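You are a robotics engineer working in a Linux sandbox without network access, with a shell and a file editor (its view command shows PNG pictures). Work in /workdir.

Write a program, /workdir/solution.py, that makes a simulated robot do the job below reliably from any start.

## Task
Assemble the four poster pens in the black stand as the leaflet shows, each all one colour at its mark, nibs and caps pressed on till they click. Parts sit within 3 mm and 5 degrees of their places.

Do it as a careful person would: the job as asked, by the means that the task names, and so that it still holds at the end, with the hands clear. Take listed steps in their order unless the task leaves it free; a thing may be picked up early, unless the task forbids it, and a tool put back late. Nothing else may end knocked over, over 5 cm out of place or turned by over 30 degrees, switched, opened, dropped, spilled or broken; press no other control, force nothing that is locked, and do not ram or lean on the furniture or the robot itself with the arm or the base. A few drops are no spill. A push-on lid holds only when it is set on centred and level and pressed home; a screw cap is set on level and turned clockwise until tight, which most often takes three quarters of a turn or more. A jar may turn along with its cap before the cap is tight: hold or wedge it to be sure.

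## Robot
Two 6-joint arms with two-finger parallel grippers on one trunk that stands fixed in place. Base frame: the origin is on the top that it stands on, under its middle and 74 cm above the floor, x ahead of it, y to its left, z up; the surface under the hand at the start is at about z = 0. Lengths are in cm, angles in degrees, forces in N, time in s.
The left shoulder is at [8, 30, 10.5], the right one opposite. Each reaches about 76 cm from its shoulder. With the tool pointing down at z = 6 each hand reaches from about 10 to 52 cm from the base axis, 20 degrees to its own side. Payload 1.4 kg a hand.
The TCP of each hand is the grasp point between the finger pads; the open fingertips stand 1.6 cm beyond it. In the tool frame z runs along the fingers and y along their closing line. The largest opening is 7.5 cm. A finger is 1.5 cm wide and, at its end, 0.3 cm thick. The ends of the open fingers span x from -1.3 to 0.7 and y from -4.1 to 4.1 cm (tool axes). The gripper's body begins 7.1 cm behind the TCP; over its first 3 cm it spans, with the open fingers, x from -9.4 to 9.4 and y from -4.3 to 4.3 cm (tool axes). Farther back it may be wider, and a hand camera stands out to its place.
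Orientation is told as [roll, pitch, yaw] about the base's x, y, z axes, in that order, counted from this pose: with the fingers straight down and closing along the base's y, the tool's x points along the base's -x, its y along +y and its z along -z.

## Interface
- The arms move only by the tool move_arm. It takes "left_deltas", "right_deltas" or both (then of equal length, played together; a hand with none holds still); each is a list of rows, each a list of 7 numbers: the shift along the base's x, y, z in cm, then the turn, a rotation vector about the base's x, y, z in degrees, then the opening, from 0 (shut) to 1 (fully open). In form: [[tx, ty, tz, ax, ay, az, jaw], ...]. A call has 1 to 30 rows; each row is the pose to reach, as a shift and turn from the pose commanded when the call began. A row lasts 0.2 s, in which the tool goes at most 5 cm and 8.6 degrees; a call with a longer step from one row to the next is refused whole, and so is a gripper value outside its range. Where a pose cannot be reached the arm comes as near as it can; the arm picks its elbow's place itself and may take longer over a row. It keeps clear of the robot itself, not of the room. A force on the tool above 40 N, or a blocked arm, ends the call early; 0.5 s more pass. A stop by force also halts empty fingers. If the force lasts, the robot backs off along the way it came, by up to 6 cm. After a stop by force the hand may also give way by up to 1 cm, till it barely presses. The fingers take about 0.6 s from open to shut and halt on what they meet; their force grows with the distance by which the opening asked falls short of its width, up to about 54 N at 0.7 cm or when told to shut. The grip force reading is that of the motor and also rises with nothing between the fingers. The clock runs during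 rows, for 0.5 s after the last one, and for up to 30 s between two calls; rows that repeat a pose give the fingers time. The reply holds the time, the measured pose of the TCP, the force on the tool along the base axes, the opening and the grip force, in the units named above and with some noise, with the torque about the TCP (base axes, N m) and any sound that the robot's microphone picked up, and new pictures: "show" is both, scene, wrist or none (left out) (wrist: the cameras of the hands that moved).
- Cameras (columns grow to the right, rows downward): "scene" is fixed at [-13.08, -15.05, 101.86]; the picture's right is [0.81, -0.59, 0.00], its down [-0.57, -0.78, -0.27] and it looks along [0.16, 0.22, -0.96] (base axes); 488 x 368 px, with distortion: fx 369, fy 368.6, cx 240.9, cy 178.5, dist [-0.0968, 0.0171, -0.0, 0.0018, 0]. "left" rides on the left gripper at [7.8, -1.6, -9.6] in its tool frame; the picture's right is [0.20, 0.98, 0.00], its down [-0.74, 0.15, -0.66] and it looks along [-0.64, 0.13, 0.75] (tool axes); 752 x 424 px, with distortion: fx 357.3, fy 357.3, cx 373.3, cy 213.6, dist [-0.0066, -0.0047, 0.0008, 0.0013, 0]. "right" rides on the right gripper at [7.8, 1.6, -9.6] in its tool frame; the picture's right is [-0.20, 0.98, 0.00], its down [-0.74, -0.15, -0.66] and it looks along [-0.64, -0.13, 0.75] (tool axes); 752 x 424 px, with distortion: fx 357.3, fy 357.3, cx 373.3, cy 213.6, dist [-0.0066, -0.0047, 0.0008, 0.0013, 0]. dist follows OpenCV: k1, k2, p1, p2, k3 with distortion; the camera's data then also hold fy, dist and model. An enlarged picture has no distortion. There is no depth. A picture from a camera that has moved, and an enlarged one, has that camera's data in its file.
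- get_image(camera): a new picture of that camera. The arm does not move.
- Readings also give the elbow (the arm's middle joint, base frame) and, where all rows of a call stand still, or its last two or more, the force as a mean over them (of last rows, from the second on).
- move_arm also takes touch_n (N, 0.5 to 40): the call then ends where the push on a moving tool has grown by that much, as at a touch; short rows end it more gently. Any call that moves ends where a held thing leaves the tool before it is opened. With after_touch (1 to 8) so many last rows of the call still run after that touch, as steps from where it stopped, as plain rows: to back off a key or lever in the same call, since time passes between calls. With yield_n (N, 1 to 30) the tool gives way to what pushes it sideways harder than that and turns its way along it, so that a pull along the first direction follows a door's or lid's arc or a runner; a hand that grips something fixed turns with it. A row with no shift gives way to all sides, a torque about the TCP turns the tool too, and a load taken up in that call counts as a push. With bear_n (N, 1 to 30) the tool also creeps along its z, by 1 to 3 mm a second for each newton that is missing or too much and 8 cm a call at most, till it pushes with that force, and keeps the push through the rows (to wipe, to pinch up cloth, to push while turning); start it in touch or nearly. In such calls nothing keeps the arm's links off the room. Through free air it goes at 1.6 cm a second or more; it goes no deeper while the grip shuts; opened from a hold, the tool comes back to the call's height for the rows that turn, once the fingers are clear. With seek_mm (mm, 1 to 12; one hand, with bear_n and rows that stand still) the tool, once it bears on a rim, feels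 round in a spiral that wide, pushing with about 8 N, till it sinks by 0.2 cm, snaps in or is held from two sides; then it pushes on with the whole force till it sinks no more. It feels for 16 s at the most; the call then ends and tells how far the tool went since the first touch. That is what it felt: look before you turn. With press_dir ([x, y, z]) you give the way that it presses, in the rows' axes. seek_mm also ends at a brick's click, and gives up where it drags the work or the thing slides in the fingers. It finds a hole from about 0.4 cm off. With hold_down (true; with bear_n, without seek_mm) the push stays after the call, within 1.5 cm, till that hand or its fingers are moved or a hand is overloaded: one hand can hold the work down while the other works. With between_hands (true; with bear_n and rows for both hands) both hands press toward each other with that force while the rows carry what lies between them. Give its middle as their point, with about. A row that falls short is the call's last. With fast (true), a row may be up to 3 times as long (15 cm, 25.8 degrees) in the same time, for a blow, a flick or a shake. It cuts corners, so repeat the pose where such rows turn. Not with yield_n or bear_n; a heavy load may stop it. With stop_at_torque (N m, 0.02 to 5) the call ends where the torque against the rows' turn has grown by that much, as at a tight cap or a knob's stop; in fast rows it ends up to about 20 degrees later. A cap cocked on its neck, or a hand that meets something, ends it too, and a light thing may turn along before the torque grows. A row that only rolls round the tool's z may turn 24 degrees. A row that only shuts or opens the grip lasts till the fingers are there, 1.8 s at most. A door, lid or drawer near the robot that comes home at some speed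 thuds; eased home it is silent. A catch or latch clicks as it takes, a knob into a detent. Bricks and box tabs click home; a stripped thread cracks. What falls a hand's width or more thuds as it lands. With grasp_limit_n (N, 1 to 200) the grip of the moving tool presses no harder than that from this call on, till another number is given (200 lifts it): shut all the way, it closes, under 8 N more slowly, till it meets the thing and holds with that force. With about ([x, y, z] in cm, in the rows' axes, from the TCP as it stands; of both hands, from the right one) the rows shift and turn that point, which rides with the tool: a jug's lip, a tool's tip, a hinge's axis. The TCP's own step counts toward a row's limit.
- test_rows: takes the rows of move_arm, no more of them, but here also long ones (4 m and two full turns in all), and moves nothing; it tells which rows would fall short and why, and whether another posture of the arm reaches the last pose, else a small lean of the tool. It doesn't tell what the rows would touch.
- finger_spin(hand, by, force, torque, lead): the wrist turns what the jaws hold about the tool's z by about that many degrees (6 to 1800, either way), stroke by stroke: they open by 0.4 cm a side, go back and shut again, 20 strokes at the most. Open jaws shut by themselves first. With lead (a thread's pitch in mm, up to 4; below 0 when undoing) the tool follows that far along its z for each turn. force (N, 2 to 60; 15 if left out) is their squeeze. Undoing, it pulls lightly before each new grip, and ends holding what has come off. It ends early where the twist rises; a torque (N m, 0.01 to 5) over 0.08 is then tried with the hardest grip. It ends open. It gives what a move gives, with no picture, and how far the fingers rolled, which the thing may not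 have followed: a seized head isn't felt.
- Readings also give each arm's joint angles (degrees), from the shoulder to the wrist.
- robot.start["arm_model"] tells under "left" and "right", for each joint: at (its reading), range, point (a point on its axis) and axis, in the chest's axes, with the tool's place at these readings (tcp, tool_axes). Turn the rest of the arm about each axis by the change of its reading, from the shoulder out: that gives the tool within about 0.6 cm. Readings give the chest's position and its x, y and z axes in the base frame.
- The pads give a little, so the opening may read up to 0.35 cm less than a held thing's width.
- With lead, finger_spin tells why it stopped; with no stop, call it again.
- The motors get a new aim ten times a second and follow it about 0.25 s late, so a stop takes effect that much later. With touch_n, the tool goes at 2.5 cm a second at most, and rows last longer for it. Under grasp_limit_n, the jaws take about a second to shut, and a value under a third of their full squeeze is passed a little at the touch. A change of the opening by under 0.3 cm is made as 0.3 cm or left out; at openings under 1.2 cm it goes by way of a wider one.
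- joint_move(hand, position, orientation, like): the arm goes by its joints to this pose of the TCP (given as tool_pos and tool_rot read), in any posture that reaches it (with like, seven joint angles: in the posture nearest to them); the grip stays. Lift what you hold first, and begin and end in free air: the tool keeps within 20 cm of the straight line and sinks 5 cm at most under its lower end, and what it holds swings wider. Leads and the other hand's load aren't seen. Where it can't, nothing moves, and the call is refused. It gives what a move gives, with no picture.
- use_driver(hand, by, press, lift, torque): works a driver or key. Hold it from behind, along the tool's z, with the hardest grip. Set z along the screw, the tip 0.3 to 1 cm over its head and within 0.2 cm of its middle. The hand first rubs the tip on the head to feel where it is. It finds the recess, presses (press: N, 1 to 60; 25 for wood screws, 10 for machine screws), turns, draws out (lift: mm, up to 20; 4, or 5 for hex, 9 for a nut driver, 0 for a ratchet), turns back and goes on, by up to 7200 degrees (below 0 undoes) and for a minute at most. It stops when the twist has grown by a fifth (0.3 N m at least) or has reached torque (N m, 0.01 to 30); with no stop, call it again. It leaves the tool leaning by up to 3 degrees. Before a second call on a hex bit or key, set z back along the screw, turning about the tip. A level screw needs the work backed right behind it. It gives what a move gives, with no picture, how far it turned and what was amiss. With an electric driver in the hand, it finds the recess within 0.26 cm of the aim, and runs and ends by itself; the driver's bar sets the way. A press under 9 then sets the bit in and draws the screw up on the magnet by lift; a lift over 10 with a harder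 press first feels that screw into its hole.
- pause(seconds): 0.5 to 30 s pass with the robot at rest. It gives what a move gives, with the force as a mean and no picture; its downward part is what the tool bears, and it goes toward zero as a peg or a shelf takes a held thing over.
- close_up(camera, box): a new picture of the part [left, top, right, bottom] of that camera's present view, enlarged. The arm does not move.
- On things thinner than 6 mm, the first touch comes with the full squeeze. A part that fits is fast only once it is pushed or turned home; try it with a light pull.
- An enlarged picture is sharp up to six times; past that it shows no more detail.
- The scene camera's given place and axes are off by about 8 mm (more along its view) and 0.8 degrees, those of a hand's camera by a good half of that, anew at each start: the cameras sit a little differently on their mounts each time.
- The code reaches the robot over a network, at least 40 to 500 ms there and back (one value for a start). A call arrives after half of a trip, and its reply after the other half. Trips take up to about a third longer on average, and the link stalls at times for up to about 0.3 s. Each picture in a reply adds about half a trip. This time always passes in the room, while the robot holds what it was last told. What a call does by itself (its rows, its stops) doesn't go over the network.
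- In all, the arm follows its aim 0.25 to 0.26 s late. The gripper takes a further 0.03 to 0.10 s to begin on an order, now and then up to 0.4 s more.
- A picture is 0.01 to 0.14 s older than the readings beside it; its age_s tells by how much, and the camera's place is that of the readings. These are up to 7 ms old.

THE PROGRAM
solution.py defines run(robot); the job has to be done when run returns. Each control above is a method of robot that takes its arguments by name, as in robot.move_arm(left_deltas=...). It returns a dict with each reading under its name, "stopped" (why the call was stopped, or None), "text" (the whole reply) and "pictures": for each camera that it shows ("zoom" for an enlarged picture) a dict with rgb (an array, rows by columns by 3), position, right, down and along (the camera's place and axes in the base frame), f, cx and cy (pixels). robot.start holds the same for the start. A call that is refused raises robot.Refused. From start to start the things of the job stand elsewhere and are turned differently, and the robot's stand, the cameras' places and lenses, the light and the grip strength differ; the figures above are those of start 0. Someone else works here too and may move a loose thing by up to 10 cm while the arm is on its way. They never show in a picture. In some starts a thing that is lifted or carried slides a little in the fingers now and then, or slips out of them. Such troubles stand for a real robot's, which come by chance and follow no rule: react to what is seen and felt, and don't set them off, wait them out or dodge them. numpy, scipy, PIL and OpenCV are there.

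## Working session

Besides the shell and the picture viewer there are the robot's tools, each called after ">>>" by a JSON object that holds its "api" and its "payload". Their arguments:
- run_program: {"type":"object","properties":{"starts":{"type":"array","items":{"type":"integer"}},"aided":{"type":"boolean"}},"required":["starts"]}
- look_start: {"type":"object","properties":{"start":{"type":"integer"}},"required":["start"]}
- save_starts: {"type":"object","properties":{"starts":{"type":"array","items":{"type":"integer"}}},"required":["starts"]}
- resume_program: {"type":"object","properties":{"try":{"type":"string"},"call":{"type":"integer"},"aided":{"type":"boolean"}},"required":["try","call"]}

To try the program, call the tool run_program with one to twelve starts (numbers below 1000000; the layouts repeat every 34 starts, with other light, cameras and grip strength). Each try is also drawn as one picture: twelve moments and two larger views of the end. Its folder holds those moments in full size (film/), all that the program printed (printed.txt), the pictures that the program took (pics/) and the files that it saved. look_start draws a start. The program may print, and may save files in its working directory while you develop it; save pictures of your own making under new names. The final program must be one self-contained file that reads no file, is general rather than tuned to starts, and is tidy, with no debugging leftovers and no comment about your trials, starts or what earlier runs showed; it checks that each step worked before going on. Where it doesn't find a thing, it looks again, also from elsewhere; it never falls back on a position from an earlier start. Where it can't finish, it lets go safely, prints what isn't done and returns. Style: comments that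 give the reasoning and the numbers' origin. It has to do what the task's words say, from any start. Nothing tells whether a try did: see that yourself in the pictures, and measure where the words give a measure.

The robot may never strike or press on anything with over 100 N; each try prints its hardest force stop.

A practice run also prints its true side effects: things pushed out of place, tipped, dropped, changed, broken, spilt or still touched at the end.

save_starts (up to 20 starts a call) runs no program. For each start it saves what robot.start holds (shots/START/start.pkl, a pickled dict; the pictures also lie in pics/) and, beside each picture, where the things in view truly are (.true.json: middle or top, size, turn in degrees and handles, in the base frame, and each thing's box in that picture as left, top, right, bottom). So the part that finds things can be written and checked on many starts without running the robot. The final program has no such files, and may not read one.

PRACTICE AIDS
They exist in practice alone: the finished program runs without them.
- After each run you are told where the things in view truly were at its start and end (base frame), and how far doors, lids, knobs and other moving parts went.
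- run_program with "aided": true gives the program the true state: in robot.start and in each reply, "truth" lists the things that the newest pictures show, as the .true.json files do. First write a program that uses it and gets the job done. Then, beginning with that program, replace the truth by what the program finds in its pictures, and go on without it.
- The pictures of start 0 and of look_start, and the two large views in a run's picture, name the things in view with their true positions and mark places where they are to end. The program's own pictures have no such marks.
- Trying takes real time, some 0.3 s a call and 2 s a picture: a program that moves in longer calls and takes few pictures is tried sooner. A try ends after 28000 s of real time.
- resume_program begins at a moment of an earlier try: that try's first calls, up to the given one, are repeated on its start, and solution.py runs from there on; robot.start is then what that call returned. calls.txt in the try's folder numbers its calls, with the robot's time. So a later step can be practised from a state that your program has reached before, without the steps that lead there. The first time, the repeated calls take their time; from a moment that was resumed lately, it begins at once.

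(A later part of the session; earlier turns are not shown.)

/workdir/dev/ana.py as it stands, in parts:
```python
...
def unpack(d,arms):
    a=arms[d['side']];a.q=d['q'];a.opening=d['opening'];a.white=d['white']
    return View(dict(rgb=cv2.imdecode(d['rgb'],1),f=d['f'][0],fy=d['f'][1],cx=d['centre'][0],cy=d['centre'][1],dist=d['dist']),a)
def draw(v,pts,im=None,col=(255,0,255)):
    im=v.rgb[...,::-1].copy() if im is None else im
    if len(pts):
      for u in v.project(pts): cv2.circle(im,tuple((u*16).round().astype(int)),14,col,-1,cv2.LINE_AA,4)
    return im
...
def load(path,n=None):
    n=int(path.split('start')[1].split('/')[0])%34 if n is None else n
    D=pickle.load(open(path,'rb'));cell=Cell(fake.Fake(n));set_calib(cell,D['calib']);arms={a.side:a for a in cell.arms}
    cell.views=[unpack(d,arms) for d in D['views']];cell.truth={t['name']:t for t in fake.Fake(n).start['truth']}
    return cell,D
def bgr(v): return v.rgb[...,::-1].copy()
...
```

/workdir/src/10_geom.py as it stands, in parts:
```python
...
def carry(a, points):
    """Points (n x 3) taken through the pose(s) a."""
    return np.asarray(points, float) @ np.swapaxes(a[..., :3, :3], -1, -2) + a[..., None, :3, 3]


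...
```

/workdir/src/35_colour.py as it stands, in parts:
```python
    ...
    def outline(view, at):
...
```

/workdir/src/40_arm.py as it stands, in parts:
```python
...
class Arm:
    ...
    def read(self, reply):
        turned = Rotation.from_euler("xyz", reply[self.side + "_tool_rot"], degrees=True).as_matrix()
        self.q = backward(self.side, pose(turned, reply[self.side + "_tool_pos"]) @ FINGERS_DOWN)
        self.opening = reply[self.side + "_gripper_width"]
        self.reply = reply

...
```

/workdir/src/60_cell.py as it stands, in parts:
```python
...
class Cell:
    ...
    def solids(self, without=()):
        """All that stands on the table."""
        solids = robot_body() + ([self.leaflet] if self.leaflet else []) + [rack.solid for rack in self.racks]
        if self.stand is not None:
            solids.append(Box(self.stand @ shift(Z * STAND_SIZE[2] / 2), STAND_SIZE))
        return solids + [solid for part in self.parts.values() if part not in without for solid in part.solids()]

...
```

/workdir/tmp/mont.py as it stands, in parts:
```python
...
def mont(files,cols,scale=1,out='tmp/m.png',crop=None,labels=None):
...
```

```bash
cd /workdir && cat src/45_calib.py src/50_parts.py src/55_find.py
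```

```text
# ------------------------------------------------------------------------------------------------
# Calibration. A joint's reading is off by a nearly constant angle (up to 4 degrees) and an arm's
# foot by up to 1.5 cm; pictures of the stand from different postures give both away.
# ------------------------------------------------------------------------------------------------

def calibrate(arms, marks, sightings):
    """Sets both arms' errors and camera mounts; gives the landmarks' poses and each sighting's misfit.

    marks are the landmarks' rough poses. A sighting is a landmark's number, a view, the landmark's
    pose in that view's camera frame, and that pose's covariance."""
    numbers, views, seen, covariances = zip(*sightings)
    # Play in the gears is not modelled; it adds about 0.5 mm and 0.15 degrees.
    scales = np.linalg.inv(np.linalg.cholesky(np.array(covariances) + np.diag([0.05] * 3 + [0.15] * 3) ** 2))
    joints, foot, mount = [1, 0.6, 0.6, 3, 3, 3], [1, 0.4, 0.3, 0.4, 0.8, 0.01], [0.06] * 3 + [0.3] * 3
    spread = np.array(2 * (joints + foot + mount) + len(marks) * [9, 9, 30])
    q = np.array([view.q for view in views])

    def marks_at(x):
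        moves = x[36:].reshape(-1, 3)
        return np.array(marks) @ shift(moves * [1, 1, 0]) @ turn(2, moves[:, 2])

    def misfits(x):
        cameras = np.zeros((len(views), 4, 4))
        for arm, own in zip(arms, x[:36].reshape(2, 3, 6)):
            middle = shift([6, 30 * SIDES[arm.side], 10.5])
            arm.errors, arm.base = own[0], middle @ twist(own[1]) @ inverse(middle)
            arm.mount = arm.finger_mount @ twist(own[2])
            mine = np.array([view.arm is arm for view in views])
            cameras[mine] = arm.true_tool(q[mine]) @ arm.mount
        return (scales @ untwist(inverse(cameras @ np.array(seen)) @ marks_at(x)[list(numbers)])[..., None])[..., 0]

    x = np.zeros(len(spread))
    for loss in ("soft_l1", "cauchy"):
        x = least_squares(lambda x: np.r_[misfits(x).ravel(), x / spread], x, x_scale=spread,
                          loss=loss, f_scale=3, max_nfev=40).x
    return marks_at(x), length(misfits(x))


def levelled(at, height=0.0):
    return shift([*at[:2, 3], height]) @ turn(2, np.degrees(np.arctan2(at[1, 0], at[0, 0])))


# ------------------------------------------------------------------------------------------------
# The leaflet (an obstacle, with pens printed on it) and the two wooden racks
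# ------------------------------------------------------------------------------------------------

LEAFLET_WIDTH, LEAFLET_SLOPE = 42.0, 30.0


def rays_of(view, px):
    xy = (px - view.centre) / view.f
    for _ in range(2):
        xy = xy + (px - view.pixels(np.c_[xy, np.ones(len(xy))])) / view.f
    return unit(np.c_[xy, np.ones(len(xy))]) @ view.camera[:3, :3].T


def textured_points(views):
    """Points in space of the picture features that two views share."""
    sift, matcher, features, cloud = cv2.SIFT_create(700), cv2.BFMatcher(), [], [np.zeros((0, 3))]
    for view in views:
        keys, codes = sift.detectAndCompute(cv2.cvtColor(view.rgb, cv2.COLOR_RGB2GRAY), None)
        if len(keys) > 10:
            features.append((view.camera[:3, 3], rays_of(view, np.array([k.pt for k in keys])), codes))
    for (eye, rays, codes), (other_eye, other_rays, other_codes) in itertools.combinations(features, 2):
        pairs = [(m.queryIdx, m.trainIdx) for m, n in matcher.knnMatch(codes, other_codes, 2)
                 if m.distance < 0.75 * n.distance]
        if not pairs:
            continue
        a, b = rays[np.array(pairs)[:, 0]], other_rays[np.array(pairs)[:, 1]]
        normal = np.cross(a, b)
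        reach = np.cross(other_eye - eye, [b, a]) * normal / np.maximum((normal**2).sum(1, keepdims=True), 1e-9)
        here, there = eye + a * reach[0].sum(1)[:, None], other_eye + b * reach[1].sum(1)[:, None]
        good = (length(here - there) < 0.4) & (length(normal) > 0.25) & (reach.sum(2) > 14).all(0)
        cloud.append((here + there)[good] / 2)
    return np.vstack(cloud)


def find_leaflet(views, random):
    """The leaflet as a slab: it is the one large printed plane that leans back and faces the robot."""
    cloud = textured_points(views)
    cloud = cloud[(cloud[:, 2] > 1) & (cloud[:, 2] < LEAFLET_SLOPE) & (abs(cloud[:, 0] - 45) < 25)]
    cloud = cloud[np.unique(np.round(cloud), axis=0, return_index=True)[1]]
    if len(cloud) < 40:
        return None
    a, b, c = cloud[random.integers(len(cloud), size=(3, 1500))]
    normals = unit(np.cross(b - a, c - a))
    near = (abs(((cloud - a[:, None]) * normals[:, None]).sum(-1)) < 0.5) & (abs(normals[:, :1]) > 0.5)
    on = near[near.sum(1).argmax()]
    if on.sum() < 40:
        return None
    for _ in range(3):
        middle = cloud[on].mean(0)
        normal = np.linalg.svd(cloud[on] - middle, full_matrices=False)[2][2]
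        on = abs((cloud - middle) @ normal) < 0.5
    face = along(normal * -np.sign(normal[0]), middle)  # its x points down the slope
    low, high = np.percentile(carry(inverse(face), cloud[on])[:, 1], [2, 98])
    foot, unseen = -middle[2] / face[2, 0], max(LEAFLET_WIDTH - (high - low), 2)
    return Box(face @ shift([foot - LEAFLET_SLOPE / 2, (low + high) / 2, -4]),
               (LEAFLET_SLOPE + 1, high - low + 2 * unseen, 8), 0.3)

# ------------------------------------------------------------------------------------------------
# The pens' parts are turned shapes. A part's frame lies at the end that goes down, z along its axis.
# ------------------------------------------------------------------------------------------------

AIR, TINTED, WHITE, MOUTH = range(4)


class Shape:
    """profile: radius, height and the look of the surface from there on, from the bottom to the top."""

    def __init__(self, name, profile, rods, sunk, lying):
        self.name, self.rods, self.sunk, self.lying = name, rods, sunk, lying
        self.r, self.z, looks = np.array(profile, float).T
        self.looks, self.length, self.radius = looks[:-1].astype(int), self.z[-1], self.r.max()
        self.slopes = unit(np.c_[np.diff(self.r), np.diff(self.z)])
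        self.normals = self.slopes[:, ::-1] * [1, -1]
        self.rings = np.array([circle(z * Z, r, 16)[0] for r, z in zip(self.r, self.z)])

    def cast(self, eye, rays):
        """How far these unit rays go till they hit the shape (inf if they miss), and what they hit."""
        (nr, nz), r0, z0 = self.normals.T, self.r[:-1], self.z[:-1]
        # On a cone, nr * radius = level - nz * z; squared, that is a quadratic in the distance.
        level, climb = nr * r0 + nz * (z0 - eye[2]), -nz * rays[:, 2:]
        a = nr**2 * (rays[:, :2] ** 2).sum(1, keepdims=True) - climb**2
        b = nr**2 * (rays[:, :2] @ eye[:2])[:, None] - level * climb
        root = b**2 - a * (nr**2 * (eye[:2] @ eye[:2]) - level**2)
        far = (-b + np.array([-1, 1])[:, None, None] * np.sqrt(np.maximum(root, 0))) / np.where(abs(a) < 1e-12, 1e-12, a)
        hits = eye + far[..., None] * rays[:, None]
        dr, dz = length(hits[..., :2]) - r0, hits[..., 2] - z0
        run = dr * self.slopes[:, 0] + dz * self.slopes[:, 1]
        on = (abs(dr * nr + dz * nz) < 1e-4) & (run >= 0) & (run <= np.hypot(np.diff(self.r), np.diff(self.z)))
        far = np.where(on, far, np.inf).min(0)
        return far.min(1), np.where(np.isfinite(far.min(1)), self.looks[far.argmin(1)], AIR)

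    def edges(self, eye):
        """Outline and colour borders as seen from eye: points, tangents, outward directions, inner look."""
        heading, away = np.arctan2(eye[1], eye[0]), np.hypot(*eye[:2]) + 1e-9
        pieces = []
        for k, (nr, nz) in enumerate(self.normals):
            count = int(abs(self.z[k + 1] - self.z[k]) * (9 if self.length < 5 else 5))
            cosine = (nr * self.r[k] + nz * (self.z[k] - eye[2])) / (nr * away) if count else 1
            for side in (-1, 1) if abs(cosine) < 1 else ():
                angle, share = heading + side * np.arccos(cosine), (np.arange(count)[:, None] + 0.5) / count
                radial = np.array([np.cos(angle), np.sin(angle), 0])
                a, b = (self.r[j] * radial + self.z[j] * Z for j in (k, k + 1))
                pieces.append((a + share * (b - a), np.tile(unit(b - a), (count, 1)),
                               np.tile(nr * radial + nz * Z, (count, 1)), np.full(count, self.looks[k])))
        for k in range(1, len(self.looks)):
            points, tangents, radial = circle(self.z[k] * Z, self.r[k], int(8 + 44 * self.r[k]))
            below, above = (nr * radial + nz * Z for nr, nz in self.normals[k - 1:k + 1])
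            faces = [((eye - points) * normal).sum(1) > 0 for normal in (below, above)]
            (dr, dz), (next_dr, next_dz) = self.slopes[k - 1:k + 1]
            looks = self.looks[k - 1:k + 1]
            rim = (faces[0] != faces[1]) & (dr * next_dz - dz * next_dr > 0)
            pieces.append((points[rim], tangents[rim], (below + above)[rim], np.where(faces[0], *looks)[rim]))
            if looks[0] != looks[1]:
                inner = MOUTH if MOUTH in looks else TINTED
                onward = ((dr + next_dr) * radial + (dz + next_dz) * Z) * (1 if looks[0] == inner else -1)
                both = faces[0] & faces[1]
                pieces.append((points[both], tangents[both], onward[both], np.full(both.sum(), inner)))
        points, tangents, outward, looks = map(np.concatenate, zip(*pieces))
        free = self.cast(eye, unit(points + 0.004 * unit(outward) - eye))[0] > length(points - eye) - 0.15
        return points[free], tangents[free], outward[free], looks[free]


# Measured in enlarged pictures. The rods (radius, from, to) stand in for the shape as an obstacle.
BARREL = Shape("barrel", [(0, 0, TINTED), (0.82, 0, TINTED), (0.9, 0.1, TINTED), (0.9, 5.7, WHITE), (0.9, 6.3, TINTED),
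                          (0.9, 9.2, TINTED), (0.68, 9.2, MOUTH), (0, 9.2, AIR)], [(0.9, 0, 9.2)], 1.8, (90, 75, 105))
CORE = Shape("core", [(0, 0, TINTED), (0.54, 0, TINTED), (0.6, 0.1, TINTED), (0.6, 7.8, TINTED), (0.54, 7.9, TINTED),
                      (0, 7.9, AIR)], [(0.6, 0, 7.9)], 1.8, (90, 72))
NIB = Shape("nib", [(0, 0, WHITE), (0.55, 0, WHITE), (0.63, 0.1, WHITE), (0.63, 0.8, WHITE), (0.9, 0.8, TINTED),
                    (0.9, 1.1, WHITE), (0.68, 1.1, WHITE), (0.68, 2.4, WHITE), (0.39, 3.1, WHITE), (0.33, 3.1, TINTED),
                    (0.29, 3.55, TINTED), (0.09, 4.1, TINTED), (0, 4.1, AIR)],
            [(0.67, 0, 2.6), (0.9, 0.8, 1.1), (0.4, 2.6, 4.1)], 0.8, (99, 70, 120))
CAP = Shape("cap", [(0, 0, MOUTH), (0.74, 0, TINTED), (1.0, 0, TINTED), (1.0, 3.75, TINTED), (0.9, 4.0, TINTED),
                    (0, 4.0, AIR)], [(1.0, 0, 4.0)], 0, (90, 60, 120))
SHAPES = (BARREL, CORE, NIB, CAP)


class Part:
    def __init__(self, shape, colour):
        self.shape, self.colour, self.name = shape, colour, COLOURS[colour] + " " + shape.name
        self.pose = None  # not known, or in a hand

    def solids(self):
        if self.pose is None:
            return []
        return [Rod(*carry(self.pose, [low * Z, high * Z]), radius) for radius, low, high in self.shape.rods]

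    def outline(self, solids=()):
        """For fit_outline; solids are what may hide the part."""

        def outline(view, at):
            points, tangents, outward, looks = self.shape.edges(carry(inverse(at), view.camera[None, :3, 3])[0])
            seen = view.sees(carry(at, points), solids, 0.06)
            looks = looks[seen, None]

            def suits(inner, outer):
                own, beyond = (colour_shares(side, view.white)[..., self.colour] for side in (inner, outer))
                pale = ramp(inner.min(-1) / (inner.max(-1) + 1), 0.45, 0.65) * ramp(inner.max(-1), 45, 75)
                return np.select([looks == TINTED, looks == WHITE], [own * (1 - 0.5 * beyond), pale],
                                 beyond * brighter_outside(inner, outer))

            return points[seen], tangents[seen], outward[seen], suits

        return outline

# ------------------------------------------------------------------------------------------------
# Finding the racks: each picture votes for where the table's map shows wood
# ------------------------------------------------------------------------------------------------

MAP_STEP, MAP_CORNER, MAP_SIZE = 0.25, np.array([2.0, -40.0, 1.9]), (160, 520)
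RACK_SIZE, RACK_HEIGHTS = np.array([19.0, 10.0]), (1.4, 2.4)
PEG_PLACES, PEG_RADIUS, PEG_HEIGHT = grid(SLOT_X, [-2.6, 2.6], [0]), 0.6, 0.8


def wood_share(rgb, white):
    hsv = hsv_of(rgb, white)
    return ramp(abs(hsv[..., 0] - 28), 22, 14) * ramp(hsv[..., 1], 0.13, 0.24) * ramp(hsv[..., 1], 0.7, 0.58)


class Rack:
    def __init__(self, top):
        self.top, self.height = top, min(RACK_HEIGHTS, key=lambda height: abs(height - top[2, 3]))
        self.solid = Box(top @ shift(-Z * self.height / 2), (*RACK_SIZE, self.height))

    def under(self, points):
        return (abs(carry(inverse(self.top), points)[..., :2]) < RACK_SIZE / 2).all(-1)

    def outline(self, solids=()):
        def outline(view, at):
            points, tangents, outward = rectangle([0, 0, 0], RACK_SIZE, 30)
            # A side that faces the camera shows its foot as well as its top edge.
            facing = ((carry(inverse(at), view.camera[None, :3, 3]) - points) * outward).sum(1) > 5
            points = np.vstack([points, points[facing][::2] - self.height * Z])
            tangents, outward = (np.vstack([part, part[facing][::2]]) for part in (tangents, outward))
            seen = view.sees(carry(at, points), solids)
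            crease = np.r_[facing, np.zeros(len(points) - len(facing), bool)][seen, None]

            def suits(inner, outer):
                return wood_share(inner, view.white) * (1 - 0.7 * wood_share(outer, view.white) * ~crease)

            return points[seen], tangents[seen], outward[seen], suits

        return outline


def best_views(views, points, solids, count):
    """The views that show these points largest."""
    worth = [view.sees(points, solids).mean() ** 2 * view.f[0] / length(points[0] - view.camera[:3, 3]) for view in views]
    return [views[k] for k in np.argsort(worth)[::-1][:count] if worth[k] > 0.3 * max(worth)]


def find_racks(views, screens):
    """The two wooden rectangles, each at the height at which its edges agree best."""
    cells = grid(*map(np.arange, MAP_SIZE), [0]) * MAP_STEP + MAP_CORNER
    wood, total = np.zeros((2, len(cells)))
    for view in views:
        px, lines = view.project(cells), view.camera[:3, 3] - cells
        # Near views from above count most; what the parts cover counts for nothing.
        worth = ramp(length(lines), 70, 25) * ramp(unit(lines)[:, 2], 0.3, 0.8) * view.inside(px)
        worth *= sample(open_pixels(view, screens) * (1 - shares_of(view).max(-1)), px)
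        wood, total = wood + worth * sample(wood_share(view.smooth, view.white), px), total + worth
    wood = (wood / (total + 0.1)).reshape(MAP_SIZE)
    places, headings, scores = grid(*[np.arange(-48, 49) * MAP_STEP] * 2, [0]), np.arange(-180, 0, 3), []
    for heading in headings:
        out = (abs(carry(turn(2, -heading), places)[:, :2]) - RACK_SIZE / 2).max(1).reshape(97, 97)
        inner, border = out < 0, (out > 0.3) & (out < 1.5)
        scores.append(cv2.filter2D(wood, -1, inner / inner.sum() - border / border.sum(), borderType=cv2.BORDER_CONSTANT))
    scores, racks = np.array(scores), []
    while len(racks) < 2 and scores.max() > 0.25:
        k, i, j = np.unravel_index(scores.argmax(), scores.shape)
        scores[:, max(i - 60, 0):i + 60, max(j - 60, 0):j + 60] = 0
        middle = (MAP_CORNER + np.array([i, j, 0]) * MAP_STEP) * [1, 1, 0]
        tries = [Rack(shift(middle + height * Z) @ turn(2, headings[k])) for height in RACK_HEIGHTS]
        near = best_views(views, carry(tries[0].top, grid([-7, 7], [-3, 3], [0])), screens, 6)
        fits = [fit_outline(near, rack.outline(), rack.top, [1, 1, 0.01, 0.01, 0.01, 4], 0.8) for rack in tries]
        racks.append(Rack(max(fits, key=lambda fit: fit.found).pose))
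    return racks


# ------------------------------------------------------------------------------------------------
# Finding a part in one enlarged picture: its drawing is slid over each patch of its colour in all
# the attitudes in which it may rest, and the best matches are fitted to the edges.
# ------------------------------------------------------------------------------------------------

def open_pixels(view, screens):
    """1 where the picture shows the table or what is on it, 0 where the hand or a screen is in the way."""
    width, height = view.size // 4
    floor = on_plane(view, grid(np.arange(height), np.arange(width))[:, ::-1] * 4 + 1.5, 0.3)
    near = length(floor - view.camera[:3, 3]) < 80
    near[near] = view.sees(floor[near], screens, 0.25)
    return cv2.resize(near.reshape(height, width).astype(np.float32), tuple(view.size))


def paint(canvas, to_canvas, view, shape, at, sunk=0.0):
    """Draws the shape's looks, far sections first; its lowest `sunk` cm are in a hole."""
    px = np.int32(8 * to_canvas(view.project(carry(at, np.maximum(shape.rings, [-9, -9, sunk]).reshape(-1, 3)))))
    px = px.reshape(len(shape.z), -1, 2)
    eye = (view.camera[:3, 3] - at[:3, 3]) @ at[:3, 2]
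    for k in np.argsort(-abs(shape.z[1:] + shape.z[:-1] - 2 * eye)):
        if shape.z[k + 1] > max(shape.z[k], sunk):
            cv2.fillConvexPoly(canvas, cv2.convexHull(px[k:k + 2].reshape(-1, 2)), int(shape.looks[k]), shift=3)
    return canvas


def unexplained(view, screens, parts):
    """The open pixels, less those that the known parts cover."""
    known = np.zeros(view.size[::-1], np.uint8)
    for part in parts:
        if part.pose is not None and view.inside(view.project(carry(part.pose, part.shape.z[:, None] * Z)), -60).any():
            paint(known, lambda px: px, view, part.shape, part.pose)
    rim = 1 + 2 * int(0.2 * view.f[0] / view.camera[2, 3])
    return open_pixels(view, screens) * (cv2.dilate(known, np.ones((rim, rim), np.uint8)) == AIR)


def patches(view, colour, unknown):
    """Middles (pixels) and rough areas (square cm) of the unexplained patches of a colour."""
    scale = view.f[0] / length(on_plane(view, view.size[None] / 2, 2)[0] - view.camera[:3, 3])
    own = (shares_of(view)[..., colour] * unknown > 0.5).astype(np.uint8)
    own = cv2.morphologyEx(own, cv2.MORPH_OPEN, np.ones((1 + int(scale / 14),) * 2, np.uint8))
    count, labels = cv2.connectedComponents(cv2.dilate(own, np.ones((1 + int(0.7 * scale),) * 2, np.uint8)))
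    groups = [np.argwhere((labels == k) & (own > 0))[:, ::-1] for k in range(1, min(count, 40))]
    groups = sorted((group for group in groups if len(group) > max(8, 0.08 * scale**2)), key=len, reverse=True)
    return [(group.mean(0), len(group) / scale**2) for group in groups[:6]]


def guesses(view, part, px, unknown, support):
    """The poses in which the part's drawing suits the colours round this pixel best."""
    shape, step = part.shape, 0.11 if part.shape is NIB else 0.18
    scale = length(on_plane(view, px[None], 2)[0] - view.camera[:3, 3]) / view.f[0] / step
    half, slide = int((shape.length / 2 + 1.4) * 1.3 / step), int(2.6 / step)
    warp = np.c_[scale * np.eye(2), half + slide - scale * px]
    pale = ramp(hsv_of(view.smooth, view.white)[..., 1], 0.3, 0.2) * ramp(view.smooth.max(-1) / np.median(view.smooth), 0.6, 1.1)
    own, pale, known = (cv2.warpAffine(cv2.blur(np.float32(image * unknown), (1 + int(1 / scale),) * 2), warp,
                                       (2 * (half + slide) + 1,) * 2) for image in (shares_of(view)[..., part.colour], pale, 1))
    options = []
    for tilt, heading in [(0, 0), (180, 0)] + list(itertools.product(shape.lying, range(0, 360, 15))):
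        attitude = turn(2, heading) @ turn(1, tilt) @ shift(-Z * shape.length / 2)
        rise = -carry(attitude, shape.rings.reshape(-1, 3))[:, 2].min()
        ground = support(on_plane(view, px[None], rise + 0.7))[0] if tilt in (0, 180, shape.lying[0]) else 0
        sunk = min(shape.sunk, ground) if tilt == 0 else 0
        at = shift(on_plane(view, px[None], ground + rise - sunk)[0]) @ attitude
        looks = paint(np.zeros((2 * half + 1,) * 2, np.uint8), lambda p: (p - px) * scale + half, view, shape, at, sunk)
        tinted, white, near = np.float32(looks == TINTED), np.float32(looks == WHITE), cv2.dilate(looks, np.ones((7, 7)))

        def overlap(image, drawing):
            return cv2.matchTemplate(image, np.float32(drawing), cv2.TM_CCORR)

        score = 2 * overlap(own, tinted) / (np.maximum(overlap(known, tinted), 0.7 * tinted.sum()) + overlap(own, near > 0) + 1)
        if shape is NIB:
            score *= 0.4 + 0.6 * overlap(pale, white) / (white.sum() + 1)
        moved = (np.array(np.unravel_index(score.argmax(), score.shape)[::-1]) - slide) / scale
        options.append((score.max() + 0.04 * (tilt in (0, shape.lying[0])),
                        shift(on_plane(view, (px + moved)[None], ground + rise - sunk)[0]) @ attitude))
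    chosen = []
    for score, at in sorted(options, key=lambda option: -option[0]):
        if score > (0.3 if shape is NIB else 0.65) and all(angle_between(at[:3, 2], other[:3, 2]) > 28 for other in chosen):
            chosen.append(at)
    return chosen[:4]


def likeness(view, part, at, solids):
    """How well the part's colour fills its outline at this pose, and no more than that (0 to 1)."""
    shape, eye = part.shape, carry(inverse(at), view.camera[None, :3, 3])[0]
    sight = unit(shape.length / 2 * Z - eye)
    across = unit(np.cross(sight, Z))
    lengthwise = np.cross(across, sight)
    half = shape.length / 2 * lengthwise[2] + shape.radius * abs(sight[2]) + 0.7
    probes = grid(np.linspace(-half, half, 56), np.linspace(-1, 1, 22) * (shape.radius + 0.4))
    rays = unit(shape.length / 2 * Z + probes @ [lengthwise, across] - eye)
    far, looks = shape.cast(eye, rays)
    # Rays that miss the part are followed to where they pass its axis.
    passing = eye[2] - rays[:, 2] * (rays[:, :2] @ eye[:2]) / np.maximum(1 - rays[:, 2] ** 2, 1e-6)
    beside = ((np.clip(passing, 0, shape.length)[:, None] * Z - eye) * rays).sum(1)
    points = carry(at, eye + rays * np.where(looks == AIR, beside, far)[:, None])
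    seen = view.sees(points, solids, 0.06) & (looks != MOUTH)
    own = sample(shares_of(view), view.project(points))[:, part.colour] * seen
    return 2 * own @ (looks == TINTED) / ((seen & (looks == TINTED)).sum() + own.sum() + 3)


def fit_part(view, part, guess, solids, reach=0.4):
    """Fits a resting part to one picture; the fit's merit tells how surely it is there."""
    shape, lean = part.shape, 1.5 if abs(guess[2, 2]) > 0.99 else 12
    fit = fit_outline([view], part.outline(solids), guess, [0.6] * 3 + [lean, lean, 0.01], reach)
    shown = fit.count / len(shape.edges(carry(inverse(fit.pose), view.camera[None, :3, 3])[0])[0])
    fit.merit = fit.found * likeness(view, part, fit.pose, solids) * ramp(shown, 0.2, 0.5)
    return fit


def find_part(view, part, unknown, solids, support):
    """The best fit of a part anywhere in a picture, or None."""
    fits = []
    for px, area in patches(view, part.colour, unknown):
        if (area < 2.2) if part.shape is NIB else (area > 1.2):
            fits += [fit_part(view, part, guess, solids) for guess in guesses(view, part, px, unknown, support)]
    return max(fits, key=lambda fit: fit.merit, default=None)
```

```bash
cd /workdir && cat src/60_cell.py dev/common.py dev/e4.py dev/mk.sh dev/ana.py dev/blob.py dev/fake.py
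```

```text
# ------------------------------------------------------------------------------------------------
# The work cell: what is known of the room, and how to get about in it and look at it
# ------------------------------------------------------------------------------------------------

class Trouble(Exception):
    """A step did not work out; the caller looks again and retries."""


# The hands keep to the near part of the table, which they can survey. What lies beyond counts as filled.
NEAR_AREA = grid(np.arange(10, 35, 4), np.arange(-30, 80, 4), [1])
BEYOND = [Box(shift([67, 0, 0]), (60, 260, 26)), Box(shift([76, 0, 20]), (50, 260, 80)),
          Box(shift([-27, 0, 0]), (40, 260, 40))]
# Until the survey is done: no part is taller than 11 cm, and a leaflet may lean back behind them.
UNSURVEYED = [Box(shift([40, 0, 0]), (64, 260, 22)), Box(shift([31.5, 40, 0]) @ turn(1, 27) @ shift([6, 0, 16]), (12, 124, 32))]


SURE = 0.62


def parked(side):
    """Folded up high and turned outward, clear of the other arm's way."""
    return np.array([92 * SIDES[side], -22, 85, 72, 0, 0], float)


class Cell:
    def __init__(self, robot):
        self.random = np.random.default_rng(0)
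        self.arms = [Arm(robot, side) for side in SIDES]
        self.views, self.stand, self.leaflet, self.racks = [], None, None, []
        self.parts = {(shape, colour): Part(shape, colour) for shape in SHAPES for colour in range(4)}
        self.surveyed, self.sightings, self.zooms = False, [], []

    def other(self, arm):
        return self.arms[arm is self.arms[0]]

    def solids(self, without=()):
        """All that stands on the table."""
        solids = robot_body() + ([self.leaflet] if self.leaflet else []) + [rack.solid for rack in self.racks]
        if self.stand is not None:
            solids.append(Box(self.stand @ shift(Z * STAND_SIZE[2] / 2), STAND_SIZE))
        return solids + [solid for part in self.parts.values() if part not in without for solid in part.solids()]

    def screens(self):
        """What hides the table, or shows the pens' colours without being a part."""
        marks = [Box(self.stand @ shift([0, MARK_Y, MARK_TOP]), (18, 2, 0.1))]
        return robot_body() + marks + ([self.leaflet] if self.leaflet else [])

    def support(self, points):
        """The height of the surface under these points."""
        on_stand = (abs(carry(inverse(self.stand), points)[..., :2]) < STAND_SIZE[:2] / 2).all(-1)
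        return np.max([on_stand * STAND_SIZE[2]] + [rack.under(points) * rack.height for rack in self.racks], 0)

    def arm_solids(self, arm, q):
        """An arm as rods, for the other one to keep off."""
        frames = arm.true_links(q)
        joints = [frames[k][:3, 3] for k in (1, 2, 3)] + [carry(frames[5], [[0, 0, 3]])[0], frames[6][:3, 3]]
        hand = Box(frames[6] @ shift([0.5, 0, -6]), (21, 9, 15))
        return [Rod(a - 3 * unit(b - a), b + 3 * unit(b - a), 6) for a, b in zip(joints, joints[1:4])] + [hand]

    def space(self, arm, opening, without=(), load=np.zeros((0, 4)), other_at=None):
        other = self.other(arm)
        solids = self.solids(without) + BEYOND + ([] if self.surveyed else UNSURVEYED)
        return Space(arm, opening, solids + self.arm_solids(other, other.q if other_at is None else other_at), load)

    def go(self, arm, goal):
        """Takes an arm to these joint angles; the other one is parked first."""
        other = self.other(arm)
        if abs(other.q - parked(other.side)).max() > 8:
            self.travel(other, parked(other.side))
        self.travel(arm, goal)

    def travel(self, arm, goal):
        way = self.space(arm, arm.opening).path(arm.q, goal, self.random)
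        if way is None or not arm.follow(way):
            raise Trouble("the %s arm found no free way" % arm.side)

    def viewpoints(self, arm, targets, distances, elevations, count):
        """Free postures in which the camera has one of the targets a little above the fingertips."""
        tries, draw = 40 * count, self.random.uniform
        aims = targets[self.random.integers(len(targets), size=tries)]
        cameras = (shift(aims) @ turn(2, draw(-180, 180, tries)) @ turn(1, 90 + draw(*elevations, tries))
                   @ turn(2, draw(30, 150, tries)) @ shift(-Z * draw(*distances, (tries, 1))) @ turn(0, -17))
        q = arm.joints_for(cameras @ inverse(arm.mount))
        q = q[joint_room(q) > 4][:4 * count]
        space = self.space(arm, FULL_OPENING, other_at=parked(self.other(arm).side))
        return q[space.clearance(q) > (2 if self.surveyed else 2.9)][:count]

    def sight_lines(self, arm, q, points):
        """From the points to the camera in each posture; and which of them the picture would show."""
        tools = arm.true_tool(q)
        cameras = tools @ arm.mount
        shown = arm.lens.inside(arm.lens.pixels(carry(inverse(cameras), points)), 12)
        in_hand = carry(inverse(tools), points)
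        shown[shown] = ~behind_hand(in_hand[shown], arm.mount[:3, 3], arm.opening, 0.3)
        return cameras[:, None, :3, 3] - points, shown

    def look_over(self, points, earlier, distances=(22, 40)):
        """Takes the picture that adds most to the earlier views of these points."""
        seen = [(view.camera[:3, 3] - points, view.sees(points, self.solids())) for view in earlier]
        best = (0, None, None)
        for arm in self.arms:
            q = self.viewpoints(arm, points, distances, (45, 90), 120)
            if not len(q):
                continue
            lines, shown = self.sight_lines(arm, q, points)
            gain = shown * ramp(length(lines), 60, 24) * ramp(unit(lines)[..., 2], 0.4, 0.75)
            for line, was_seen in seen:  # a view from nearly the same side adds little
                again = 0.35 + 0.6 * ramp(angle_between(lines, line), 35, 10)
                gain = gain * (1 - again * was_seen * ramp(length(line), 55, 28))
            for k in np.argsort(-gain.sum(1))[:12]:
                score = gain[k] @ ~in_shadow(points, points[0] + lines[k, 0], self.solids(), 0.1)
                score *= 1 if abs(arm.q - parked(arm.side)).max() > 8 else 0.8  # changing arms takes time
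                best = max(best, (score, arm, q[k]), key=lambda option: option[0])
        if best[1] is None:
            raise Trouble("no place to look from")
        self.go(best[1], best[2])
        self.views.append(best[1].look())
        return self.views[-1]

    def measure_mounts(self):
        for arm in self.arms:
            views = [arm.look()]
            for opening in (4.5, 1.5):
                arm.play([arm.command] * 4, jaw=opening)
                views.append(arm.look())
            views.append(arm.zoom(views[-1].project(arm.tool[:3, 3]), 2.5))
            arm.mount = arm.finger_mount = find_mount(views)[0]
            # Folding up before turning keeps the hand above all that has not been seen yet.
            arm.follow([arm.q, np.r_[arm.q[0], parked(arm.side)[1:]], parked(arm.side)])

    def sight_stand(self, view):
        """A sighting of the stand from where the arm is, or None; from afar the picture is enlarged."""
        fit = find_stand(view)
        middle = self.stand if fit is None else fit.pose
        views = [view]
        if middle is not None and length(middle[:3, 3] - view.camera[:3, 3]) > 28:
            views.append(view.arm.zoom(view.project(middle[:3, 3] + 3 * Z), length(middle[:3, 3] - view.camera[:3, 3]) / 19))
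            fit = find_stand(views[1]) or fit
        if fit is None:
            return None
        fit = fit_outline(views, stand_outline(), fit.pose, [2] * 3 + [6] * 3, 0.15)
        # The leaflet shows stands too, but none of them level and on the table.
        if fit.found < 0.7 or abs(fit.pose[2, 3]) > 4 or angle_between(fit.pose[:3, 2], Z) > 12:
            return None
        return 0, view, inverse(view.camera) @ fit.pose, fit.covariance

    def recalibrate(self):
        marks, misfits = calibrate(self.arms, [self.stand] + [rack.top for rack in self.racks], self.sightings)
        self.stand, self.racks = marks[0], [Rack(top) for top in marks[1:]]
        for view in self.views:
            view.place()
        return misfits

    def calibrate_on_stand(self):
        for _ in range(14):
            sighting = self.sight_stand(self.look_over(NEAR_AREA, self.views, (30, 45)))
            if sighting:
                self.stand, self.sightings = levelled(sighting[1].camera @ sighting[2]), [sighting]
                self.recalibrate()
                break
        else:
            raise Trouble("the stand is nowhere to be seen")
        for arm in (sighting[1].arm, self.other(sighting[1].arm)):
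            tried = [view.q for _, view, _, _ in self.sightings if view.arm is arm]
            blocking = robot_body() + self.arm_solids(self.other(arm), parked(self.other(arm).side))
            for _ in range(12):
                if sum(view.arm is arm for _, view, _, _ in self.sightings) >= 5:
                    break
                # Postures as unlike each other as can be tell the most about the joints.
                marks = carry(self.stand, grid(SLOT_X, [MARK_Y, HOLE_Y], [MARK_TOP]))
                far = max(36, length(self.stand[:2, 3] - [6, 30 * SIDES[arm.side]]) - 15)
                q = self.viewpoints(arm, marks[2:6], (19, far), (30, 90), 200)
                lines, shown = self.sight_lines(arm, q, marks)
                novelty = np.min([length(q - old) for old in tried], 0) if tried else 200 - length(q - arm.q)
                order = np.argsort(-novelty * shown.mean(1) ** 3)[:40]
                tried.append(q[min(order, key=lambda k: in_shadow(marks, marks[0] + lines[k, 0], blocking, 0.5).sum() // 2)])
                self.go(arm, tried[-1])
                self.views.append(arm.look())
                sighting = self.sight_stand(self.views[-1])
                if sighting:
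                    self.sightings.append(sighting)
                    self.recalibrate()

    def find_furniture(self):
        """The leaflet and the racks; the racks then extend the calibration to where the parts are."""
        area = NEAR_AREA[abs(NEAR_AREA[:, 1] - self.stand[1, 3]) < 40]
        for count in (4, 3, 3, 3):
            for _ in range(count):
                self.look_over(area, self.views)
            self.leaflet = find_leaflet(self.views, self.random)
            self.racks = find_racks(self.views, self.screens())
            if self.leaflet and len(self.racks) == 2:
                break
        for number, rack in enumerate(self.racks, 1):
            corners = carry(rack.top, grid([-9, 0, 9], [-4.5, 4.5], [0]))
            for arm in self.arms:
                for view in best_views([view for view in self.views if view.arm is arm], corners, self.screens(), 4):
                    fit = fit_outline([view], rack.outline(), rack.top, [0.6, 0.6, 0.4, 1, 1, 1.5], 0.6)
                    if fit.found > 0.6 and fit.count > 70:
                        self.sightings.append((number, view, inverse(view.camera) @ fit.pose, 2 * fit.covariance))
        print([s[0] for s in self.sightings], self.recalibrate())
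        self.leaflet = find_leaflet(self.views, self.random)

    def scan(self, wanted, area, count):
        """Looks for the wanted parts from up to count places, enlarging every unexplained patch of their colours."""
        earlier = []
        while len(earlier) < count and any(part.pose is None for part in wanted):
            view = self.look_over(area, earlier, (20, 32))
            earlier.append(view)
            done = []
            for _ in range(5):
                unknown = unexplained(view, self.screens(), self.parts.values())
                spots = np.array([px for colour in {part.colour for part in wanted if part.pose is None}
                                  for px, _ in patches(view, colour, unknown)]).reshape(-1, 2)
                places = on_plane(view, spots, 2)
                far = length(places - view.camera[:3, 3])
                new = (far < 45) & (abs(places[:, 0] - 22) < 24) & ~np.any([(abs(spots - middle) < reach).all(1) for middle, reach in done], 0)
                if not new.any():
                    break
                # A window of about 23 x 13 cm round the patch that has most others near it.
                spots, times = spots[new], np.clip(far[new].mean() / 11, 1.6, 4)
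                reach = view.size / 2 / times - 3 * view.f[0] / far[new].mean()
                near = (abs(spots - spots[:, None]) < 1.3 * reach).all(-1)
                group = spots[near[near.sum(1).argmax()]]
                done.append(((group.min(0) + group.max(0)) / 2, 1.01 * np.maximum(reach, 0)))
                self.identify(view.arm.zoom(done[-1][0], times), wanted)

    def identify(self, view, wanted):
        self.zooms.append(view)
        for shape in (BARREL, CORE, CAP, NIB):  # the larger parts first, so that they explain their patches
            missing = [part for part in wanted if part.shape is shape and part.pose is None]
            unknown = unexplained(view, self.screens(), self.parts.values()) if missing else None
            for part in missing:
                fit = find_part(view, part, unknown, self.solids(), self.support)
                if fit:
                    print(len(self.zooms) - 1, part.name, "%.2f %.2f" % (fit.merit, fit.found), carry(fit.pose, [shape.length / 2 * Z])[0], angle_between(fit.pose[:3, 2], Z).round())
                if fit and fit.merit > SURE:
                    part.pose = fit.pose


import pickle
np.set_printoptions(precision=2, suppress=True, linewidth=170)
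def pack(v): return dict(rgb=cv2.imencode('.png',v.rgb)[1],f=v.f,centre=v.centre,dist=v.dist,q=v.q,opening=v.opening,side=v.arm.side,white=v.white)
def calib_of(cell): return dict(arms={a.side:(a.errors,a.base,a.mount,a.finger_mount) for a in cell.arms},racks=[r.top for r in cell.racks],parts={p.name:p.pose for p in cell.parts.values()},stand=cell.stand,leaflet=None if cell.leaflet is None else (cell.leaflet.pose,cell.leaflet.half*2))
def set_calib(cell,c):
    for a in cell.arms: a.errors,a.base,a.mount,a.finger_mount=[np.array(x) for x in c['arms'][a.side]]
    cell.stand=np.array(c['stand']);cell.racks=[Rack(t) for t in c.get('racks',[])]
    for p in cell.parts.values(): p.pose=c.get('parts',{}).get(p.name)
    if c['leaflet'] is not None: cell.leaflet=Box(np.array(c['leaflet'][0]),c['leaflet'][1],.3)
import base64
def resumed(robot,blob):
    for side in SIDES:
        if side not in robot.start.get('pictures',{}): robot.start.setdefault('pictures',{})[side]=robot.get_image(camera=side)['pictures'][side]
    cell=Cell(robot);set_calib(cell,pickle.loads(base64.b64decode(blob)));return cell
def run(robot):
    import time,io,contextlib
    cell=Cell(robot);t=time.process_time();log=io.StringIO()
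    with contextlib.redirect_stdout(log):
        cell.measure_mounts();cell.calibrate_on_stand();cell.find_furniture();t1=time.process_time()-t
        area=NEAR_AREA[abs(NEAR_AREA[:,1]-cell.stand[1,3])<40]
        cell.scan(list(cell.parts.values()),area,7)
    for a in cell.arms: cell.travel(a,parked(a.side))
    open('log.txt','w').write(log.getvalue());print('cpu',t1,time.process_time()-t,len(cell.views),len(cell.zooms),[p.name for p in cell.parts.values() if p.pose is None])
    pickle.dump(dict(calib=calib_of(cell),views=[pack(v) for v in cell.views],zooms=[pack(v) for v in cell.zooms]),open('survey.pkl','wb'))
#!/bin/bash
cd /workdir; cat src/*.py dev/common.py "$@" > solution.py; python3 -m py_compile solution.py
import glob,sys,time,json
exec(''.join(open(f).read() for f in sorted(glob.glob('/workdir/src/*.py')))+open('/workdir/dev/common.py').read())
sys.path[:0]=['/workdir/tmp','/workdir/dev']
from mont import mont
import fake
def unpack(d,arms):
    a=arms[d['side']];a.q=d['q'];a.opening=d['opening'];a.white=d['white']
    return View(dict(rgb=cv2.imdecode(d['rgb'],1),f=d['f'][0],fy=d['f'][1],cx=d['centre'][0],cy=d['centre'][1],dist=d['dist']),a)
def draw(v,pts,im=None,col=(255,0,255)):
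    im=v.rgb[...,::-1].copy() if im is None else im
    if len(pts):
      for u in v.project(pts): cv2.circle(im,tuple((u*16).round().astype(int)),14,col,-1,cv2.LINE_AA,4)
    return im
def load9(n):
    D=pickle.load(open(f'/workdir/runs/009_start{n}/cal.pkl','rb'));arms={h:Arm(fake.Fake(n),h) for h in SIDES}
    for F in D['fingers']:
        V=[unpack(d,arms) for d in F];V[0].arm.mount=V[0].arm.finger_mount=find_mount(V)[0]
    sight=[];views=[]
    for P,cmd,dq in D['views']:
        V=[unpack(d,arms) for d in P];views+=V;f=find_stand(V[-1]) or find_stand(V[0])
        if f is None: continue
        f=fit_outline(V,stand_outline(),f.pose,[2]*3+[6]*3,0.15);sight.append((V[0],inverse(V[0].camera)@f.pose,f.covariance))
    return D,arms,views,sight
def load(path,n=None):
    n=int(path.split('start')[1].split('/')[0])%34 if n is None else n
    D=pickle.load(open(path,'rb'));cell=Cell(fake.Fake(n));set_calib(cell,D['calib']);arms={a.side:a for a in cell.arms}
    cell.views=[unpack(d,arms) for d in D['views']];cell.truth={t['name']:t for t in fake.Fake(n).start['truth']}
    return cell,D
def bgr(v): return v.rgb[...,::-1].copy()
def fit_params(setg,g,items,its=4,reach=2.5,prior=None,show=True):
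    """items: [view, outline factory, pose, prior pose, spread]; per-view poses are free within spread"""
    g=np.array(g,float);n=len(g);g0=g.copy()
    for it in range(its):
        H=np.diag(1/np.array(prior if prior is not None else [1.]*n)**2);b=H@(g0-g);rs=[];fo=[]
        for s in items:
            v,mk,at,pr,sp=s;setg(g);f=fit_outline([v],mk(),at,sp,0.12 if it<2 else .03,pr);at=s[2]=f.pose;fo.append(f.found)
            P,T,O,suits=mk()(v,at)
            if not len(P): continue
            px=v.project(carry(at,P));nn=unit(v.project(carry(at,P+.01*T))-px)[:,::-1]*[1,-1];nn*=np.sign(((v.project(carry(at,P+.01*O))-px)*nn).sum(1))[:,None]
            r=reach*(3 if it<2 else 1);m,w=find_edges(v,px,nn,r,suits);J=[]
            try:
                for k in range(n):
                    setg(g+1e-6*np.eye(n)[k]);J.append(((v.project(carry(at,mk()(v,at)[0]))-px)*nn).sum(1)/1e-6)
            except ValueError: continue
            for k in range(6): J.append(((v.project(carry(at@twist(1e-4*np.eye(6)[k]),P))-px)*nn).sum(1)/1e-4)
            J=np.array(J).T;w=w/(1+(m/(.3*r))**2)**2/2.25;A=(J.T*w)@J;c=(J.T*w)@m;S=np.diag(1/np.array(sp,float)**2);A[n:,n:]+=S;c[n:]-=S@untwist(inverse(pr)@at)
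            K=A[:n,n:]@np.linalg.inv(A[n:,n:]);H=H+A[:n,:n]-K@A[n:,:n];b=b+c[:n]-K@c[n:];rs.append(np.median(abs(m)))
        g=g+np.linalg.solve(H,b)
    setg(g)
    if show: print(len(rs),np.round(g,3).tolist(),'+-',np.round(np.sqrt(np.diag(np.linalg.inv(H))),3).tolist(),'res %.2f found %.2f'%(np.mean(rs),np.mean(fo)))
    return g
import sys,pickle,base64
print("BLOB=%r"%base64.b64encode(pickle.dumps(pickle.load(open(sys.argv[1],'rb'))['calib'])))
import pickle,json
class Fake:
    """kinematic stand-in for the robot (no pictures of its own)"""
    Refused=RuntimeError
    def __init__(s,n):
        s.start=pickle.load(open(f'/workdir/shots/{n}/start.pkl','rb'));T={}
        for c in ('scene','left','right'):
            for t in json.load(open(f'/workdir/shots/{n}/pics/000_{c}.true.json'))['things']: T[t['name']]=t
        s.start['truth']=list(T.values());s.calls=0
    def move_arm(s,**k): s.calls+=1;return s.start
    def get_image(s,camera): return s.start
    def close_up(s,camera,box): return dict(pictures=dict(zoom=s.start['pictures'][camera]))
```

>>> {"api": "run_program", "payload": {"starts": [17]}}

```text
start 17: the program ran to its end; ended at 251 s after 102 calls; force stops 0; side effects: none; picture: runs/015_start17/film.png
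truly, at the start (base frame, cm): iron pen stand middle [15.5, 12.7, 1.9], turned -150.0 degrees; red pen barrel middle [21.6, 33.0, 5.2], turned -90.0 degrees; red ink core middle [16.4, 38.0, 4.6], turned -90.0 degrees; yellow pen barrel middle [21.6, 43.0, 5.2], turned -90.0 degrees; yellow ink core middle [16.4, 28.0, 4.6], turned -90.0 degrees; green pen barrel middle [21.6, 28.0, 5.2], turned -90.0 degrees; blue pen barrel middle [21.6, 38.0, 5.2], turned -90.0 degrees; blue ink core middle [16.4, 33.0, 4.6], turned -90.0 degrees; red pen nib middle [12.3, -19.6, 0.7], turned -138.0 degrees; red pen cap middle [21.6, -4.0, 3.4], turned -90.0 degrees; yellow pen nib middle [16.4, -9.0, 2.7], turned -90.0 degrees; yellow pen cap middle [21.6, -14.0, 3.4], turned -90.0 degrees; green pen nib middle [16.4, -4.0, 2.7], turned -90.0 degrees; green pen cap middle [21.6, -19.0, 3.4], turned -90.0 degrees; blue pen nib middle [16.4, -14.0, 2.7], turned -90.0 degrees; blue pen cap middle [21.6, -9.0, 3.4], turned -90.0 degrees
truly, at the end (base frame, cm): iron pen stand middle [15.5, 12.7, 1.9], turned -150.0 degrees; red pen barrel middle [21.6, 33.0, 5.2], turned -90.0 degrees; red ink core middle [16.4, 38.0, 4.6], turned -90.0 degrees; yellow pen barrel middle [21.6, 43.0, 5.2], turned -90.0 degrees; yellow ink core middle [16.4, 28.0, 4.6], turned -90.0 degrees; green pen barrel middle [21.6, 28.0, 5.2], turned -90.0 degrees; green ink core middle [16.4, 43.0, 4.6], turned -90.0 degrees; blue pen barrel middle [21.6, 38.0, 5.2], turned -90.0 degrees; blue ink core middle [16.4, 33.0, 4.6], turned -90.0 degrees; red pen nib middle [12.3, -19.6, 0.7], turned -138.0 degrees; red pen cap middle [21.6, -4.0, 3.4], turned -90.0 degrees; green pen nib middle [16.4,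 -4.0, 2.7], turned -90.0 degrees; barrel rack middle [19.0, 35.5, 1.2], turned -90.0 degrees
cpu 32.997049977 73.288706628 24 17 ['yellow nib', 'green nib']
```

```bash
cd /workdir && cat runs/015_start17/log.txt; cat > tmp/v1.py <<'E'
exec(open('/workdir/dev/ana.py').read())
cell,D=load('/workdir/runs/015_start17/survey.pkl')
arms={a.side:a for a in cell.arms}
Zs=[unpack(d,arms) for d in D['zooms']]
print(D['calib']['racks'])
ims=[]
for k,v in enumerate(Zs):
    im=bgr(v)
    for p in cell.parts.values():
        if p.pose is not None:
            try:
                P=p.outline(cell.solids())(v,p.pose)[0]
                draw(v,carry(p.pose,P),im)
            except Exception as e: pass
    cv2.putText(im,str(k),(10,30),0,1,(0,0,255),2);ims.append(cv2.resize(im,None,fx=.66,fy=.66,interpolation=cv2.INTER_AREA))
print(open('/workdir/tmp/mont.py').read())
while len(ims)%4: ims.append(ims[0]*0)
h,w=ims[0].shape[:2]
ims=[cv2.resize(i,(w,h)) for i in ims]
cv2.imwrite('/workdir/tmp/a.png',np.vstack([np.hstack(ims[i:i+4]) for i in range(0,len(ims),4)]))
E
python3 tmp/v1.py
```

```text
[0, 0, 0, 0, 0, 0, 0, 0, 0, 0, 1, 1, 1, 1, 2, 2, 2, 2, 2, 2, 2] [1.62 0.76 1.48 1.31 1.45 2.91 1.86 2.33 1.99 2.06 1.6  1.06 0.99 0.98 1.36 1.7  0.7  1.34 0.58 1.17 0.7 ]
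0 yellow barrel 0.52 0.57 [ 23.38 -12.75   3.19] 179.0
0 blue barrel 0.22 0.29 [23.28 -8.25  2.66] 1.0
0 yellow core 0.11 0.15 [ 23.81 -12.07   5.57] 178.0
0 green core 0.21 0.49 [ 23.12 -17.2    3.82] 0.0
0 blue core 0.13 0.21 [24.16 -8.79  1.78] 91.0
0 yellow cap 0.99 1.00 [ 22.33 -13.75   3.07] 0.0
0 green cap 0.41 0.77 [ 21.68 -19.77   1.74] 62.0
0 blue cap 0.87 0.90 [22.17 -8.72  2.79] 0.0
0 red nib 0.73 0.87 [ 13.23 -19.26   0.73] 100.0
0 yellow nib 0.55 0.69 [17.29 -8.63  2.8 ] 1.0
0 blue nib 0.11 0.16 [ 14.74 -14.86   1.24] 67.0
1 green core 0.08 0.11 [ 23.31 -17.24   4.06] 0.0
1 green cap 0.90 0.93 [ 22.26 -19.     2.83] 0.0
2 yellow nib 0.48 0.59 [17.33 -8.62  2.81] 2.0
2 green nib 0.50 0.63 [17.31 -3.63  2.84] 1.0
2 blue nib 0.50 0.61 [ 17.36 -13.63   2.73] 1.0
3 yellow nib 0.16 0.26 [ 26.58 -15.14   0.56] 102.0
3 green nib 0.10 0.20 [ 26.76 -21.98   0.7 ] 82.0
4 red barrel 0.79 0.80 [22.25 33.44  5.31] 1.0
4 yellow barrel 0.20 0.24 [13.06 23.75  0.48] 94.0
4 green barrel 0.12 0.14 [20.54 24.99  1.94] 76.0
4 blue barrel 0.54 0.59 [22.23 38.51  5.42] 1.0
4 red core 0.98 1.00 [16.5  38.19  4.03] 1.0
4 yellow core 0.74 1.00 [16.75 28.04  4.55] 1.0
4 green core 0.13 0.17 [20.55 25.83  1.69] 73.0
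4 blue core 0.99 1.00 [16.57 33.05  4.04] 1.0
4 yellow nib 0.06 0.18 [21.88 43.62  3.23] 99.0
5 green barrel 0.59 0.63 [22.24 28.36  5.16] 1.0
5 green core 0.32 0.41 [21.39 25.91  3.86] 180.0
6 blue barrel 0.54 0.59 [22.23 38.54  5.43] 1.0
6 yellow nib 0.06 0.20 [21.9  43.79  3.39] 93.0
7 red cap 0.58 0.62 [23.02 -3.95  2.29] 94.0
7 yellow nib 0.60 0.86 [17.17 -8.37  2.66] 0.0
7 green nib 0.61 0.78 [17.16 -3.4   2.69] 1.0
7 blue nib 0.66 0.82 [ 17.24 -13.41   2.56] 0.0
8 green barrel 0.70 0.73 [22.54 28.66  5.25] 2.0
8 blue barrel 0.25 0.43 [25.72 41.87  2.34] 73.0
8 yellow nib 0.00 0.00 [26.54 33.71  1.01] 121.0
9 red cap 0.98 1.00 [23.09 -4.03  2.73] 0.0
9 yellow nib 0.54 0.84 [17.17 -8.36  2.7 ] 0.0
9 green nib 0.61 0.78 [17.16 -3.41  2.72] 1.0
11 yellow nib 0.18 0.36 [11.29 30.52  0.51] 89.0
12 yellow barrel 0.71 0.77 [22.24 43.84  5.22] 1.0
12 blue barrel 0.80 0.83 [22.24 38.67  5.3 ] 2.0
12 green core 0.84 0.91 [17.02 44.48  3.99] 0.0
13 yellow nib 0.06 0.20 [17.94 32.34  2.51] 118.0
[array([[ 0.01,  1.  ,  0.  , 19.87],
       [-1.  ,  0.01, -0.  , 35.94],
       [-0.  , -0.  ,  1.  ,  2.4 ],
       [ 0.  ,  0.  ,  0.  ,  1.  ]]), array([[  0.01,   1.  ,   0.  ,  20.14],
       [ -1.  ,   0.01,  -0.  , -11.13],
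       [ -0.  ,  -0.  ,   1.  ,   1.4 ],
       [  0.  ,   0.  ,   0.  ,   1.  ]])]
import sys,cv2,numpy as np
def mont(files,cols,scale=1,out='tmp/m.png',crop=None,labels=None):
    ims=[]
    for i,f in enumerate(files):
        im=cv2.imread(f) if isinstance(f,str) else f
        if crop: im=im[crop[1]:crop[3],crop[0]:crop[2]]
        im=cv2.resize(im,None,fx=scale,fy=scale,interpolation=cv2.INTER_CUBIC if scale>1 else cv2.INTER_AREA)
        if labels: cv2.putText(im,str(labels[i]),(3,14),0,0.5,(255,0,255),1)
        ims.append(im)
    h=max(i.shape[0] for i in ims);w=max(i.shape[1] for i in ims)
    rows=(len(ims)+cols-1)//cols
    M=np.zeros((rows*h,cols*w,3),np.uint8)
    for k,im in enumerate(ims):
        M[k//cols*h:k//cols*h+im.shape[0],k%cols*w:k%cols*w+im.shape[1]]=im
    cv2.imwrite(out,M)
```

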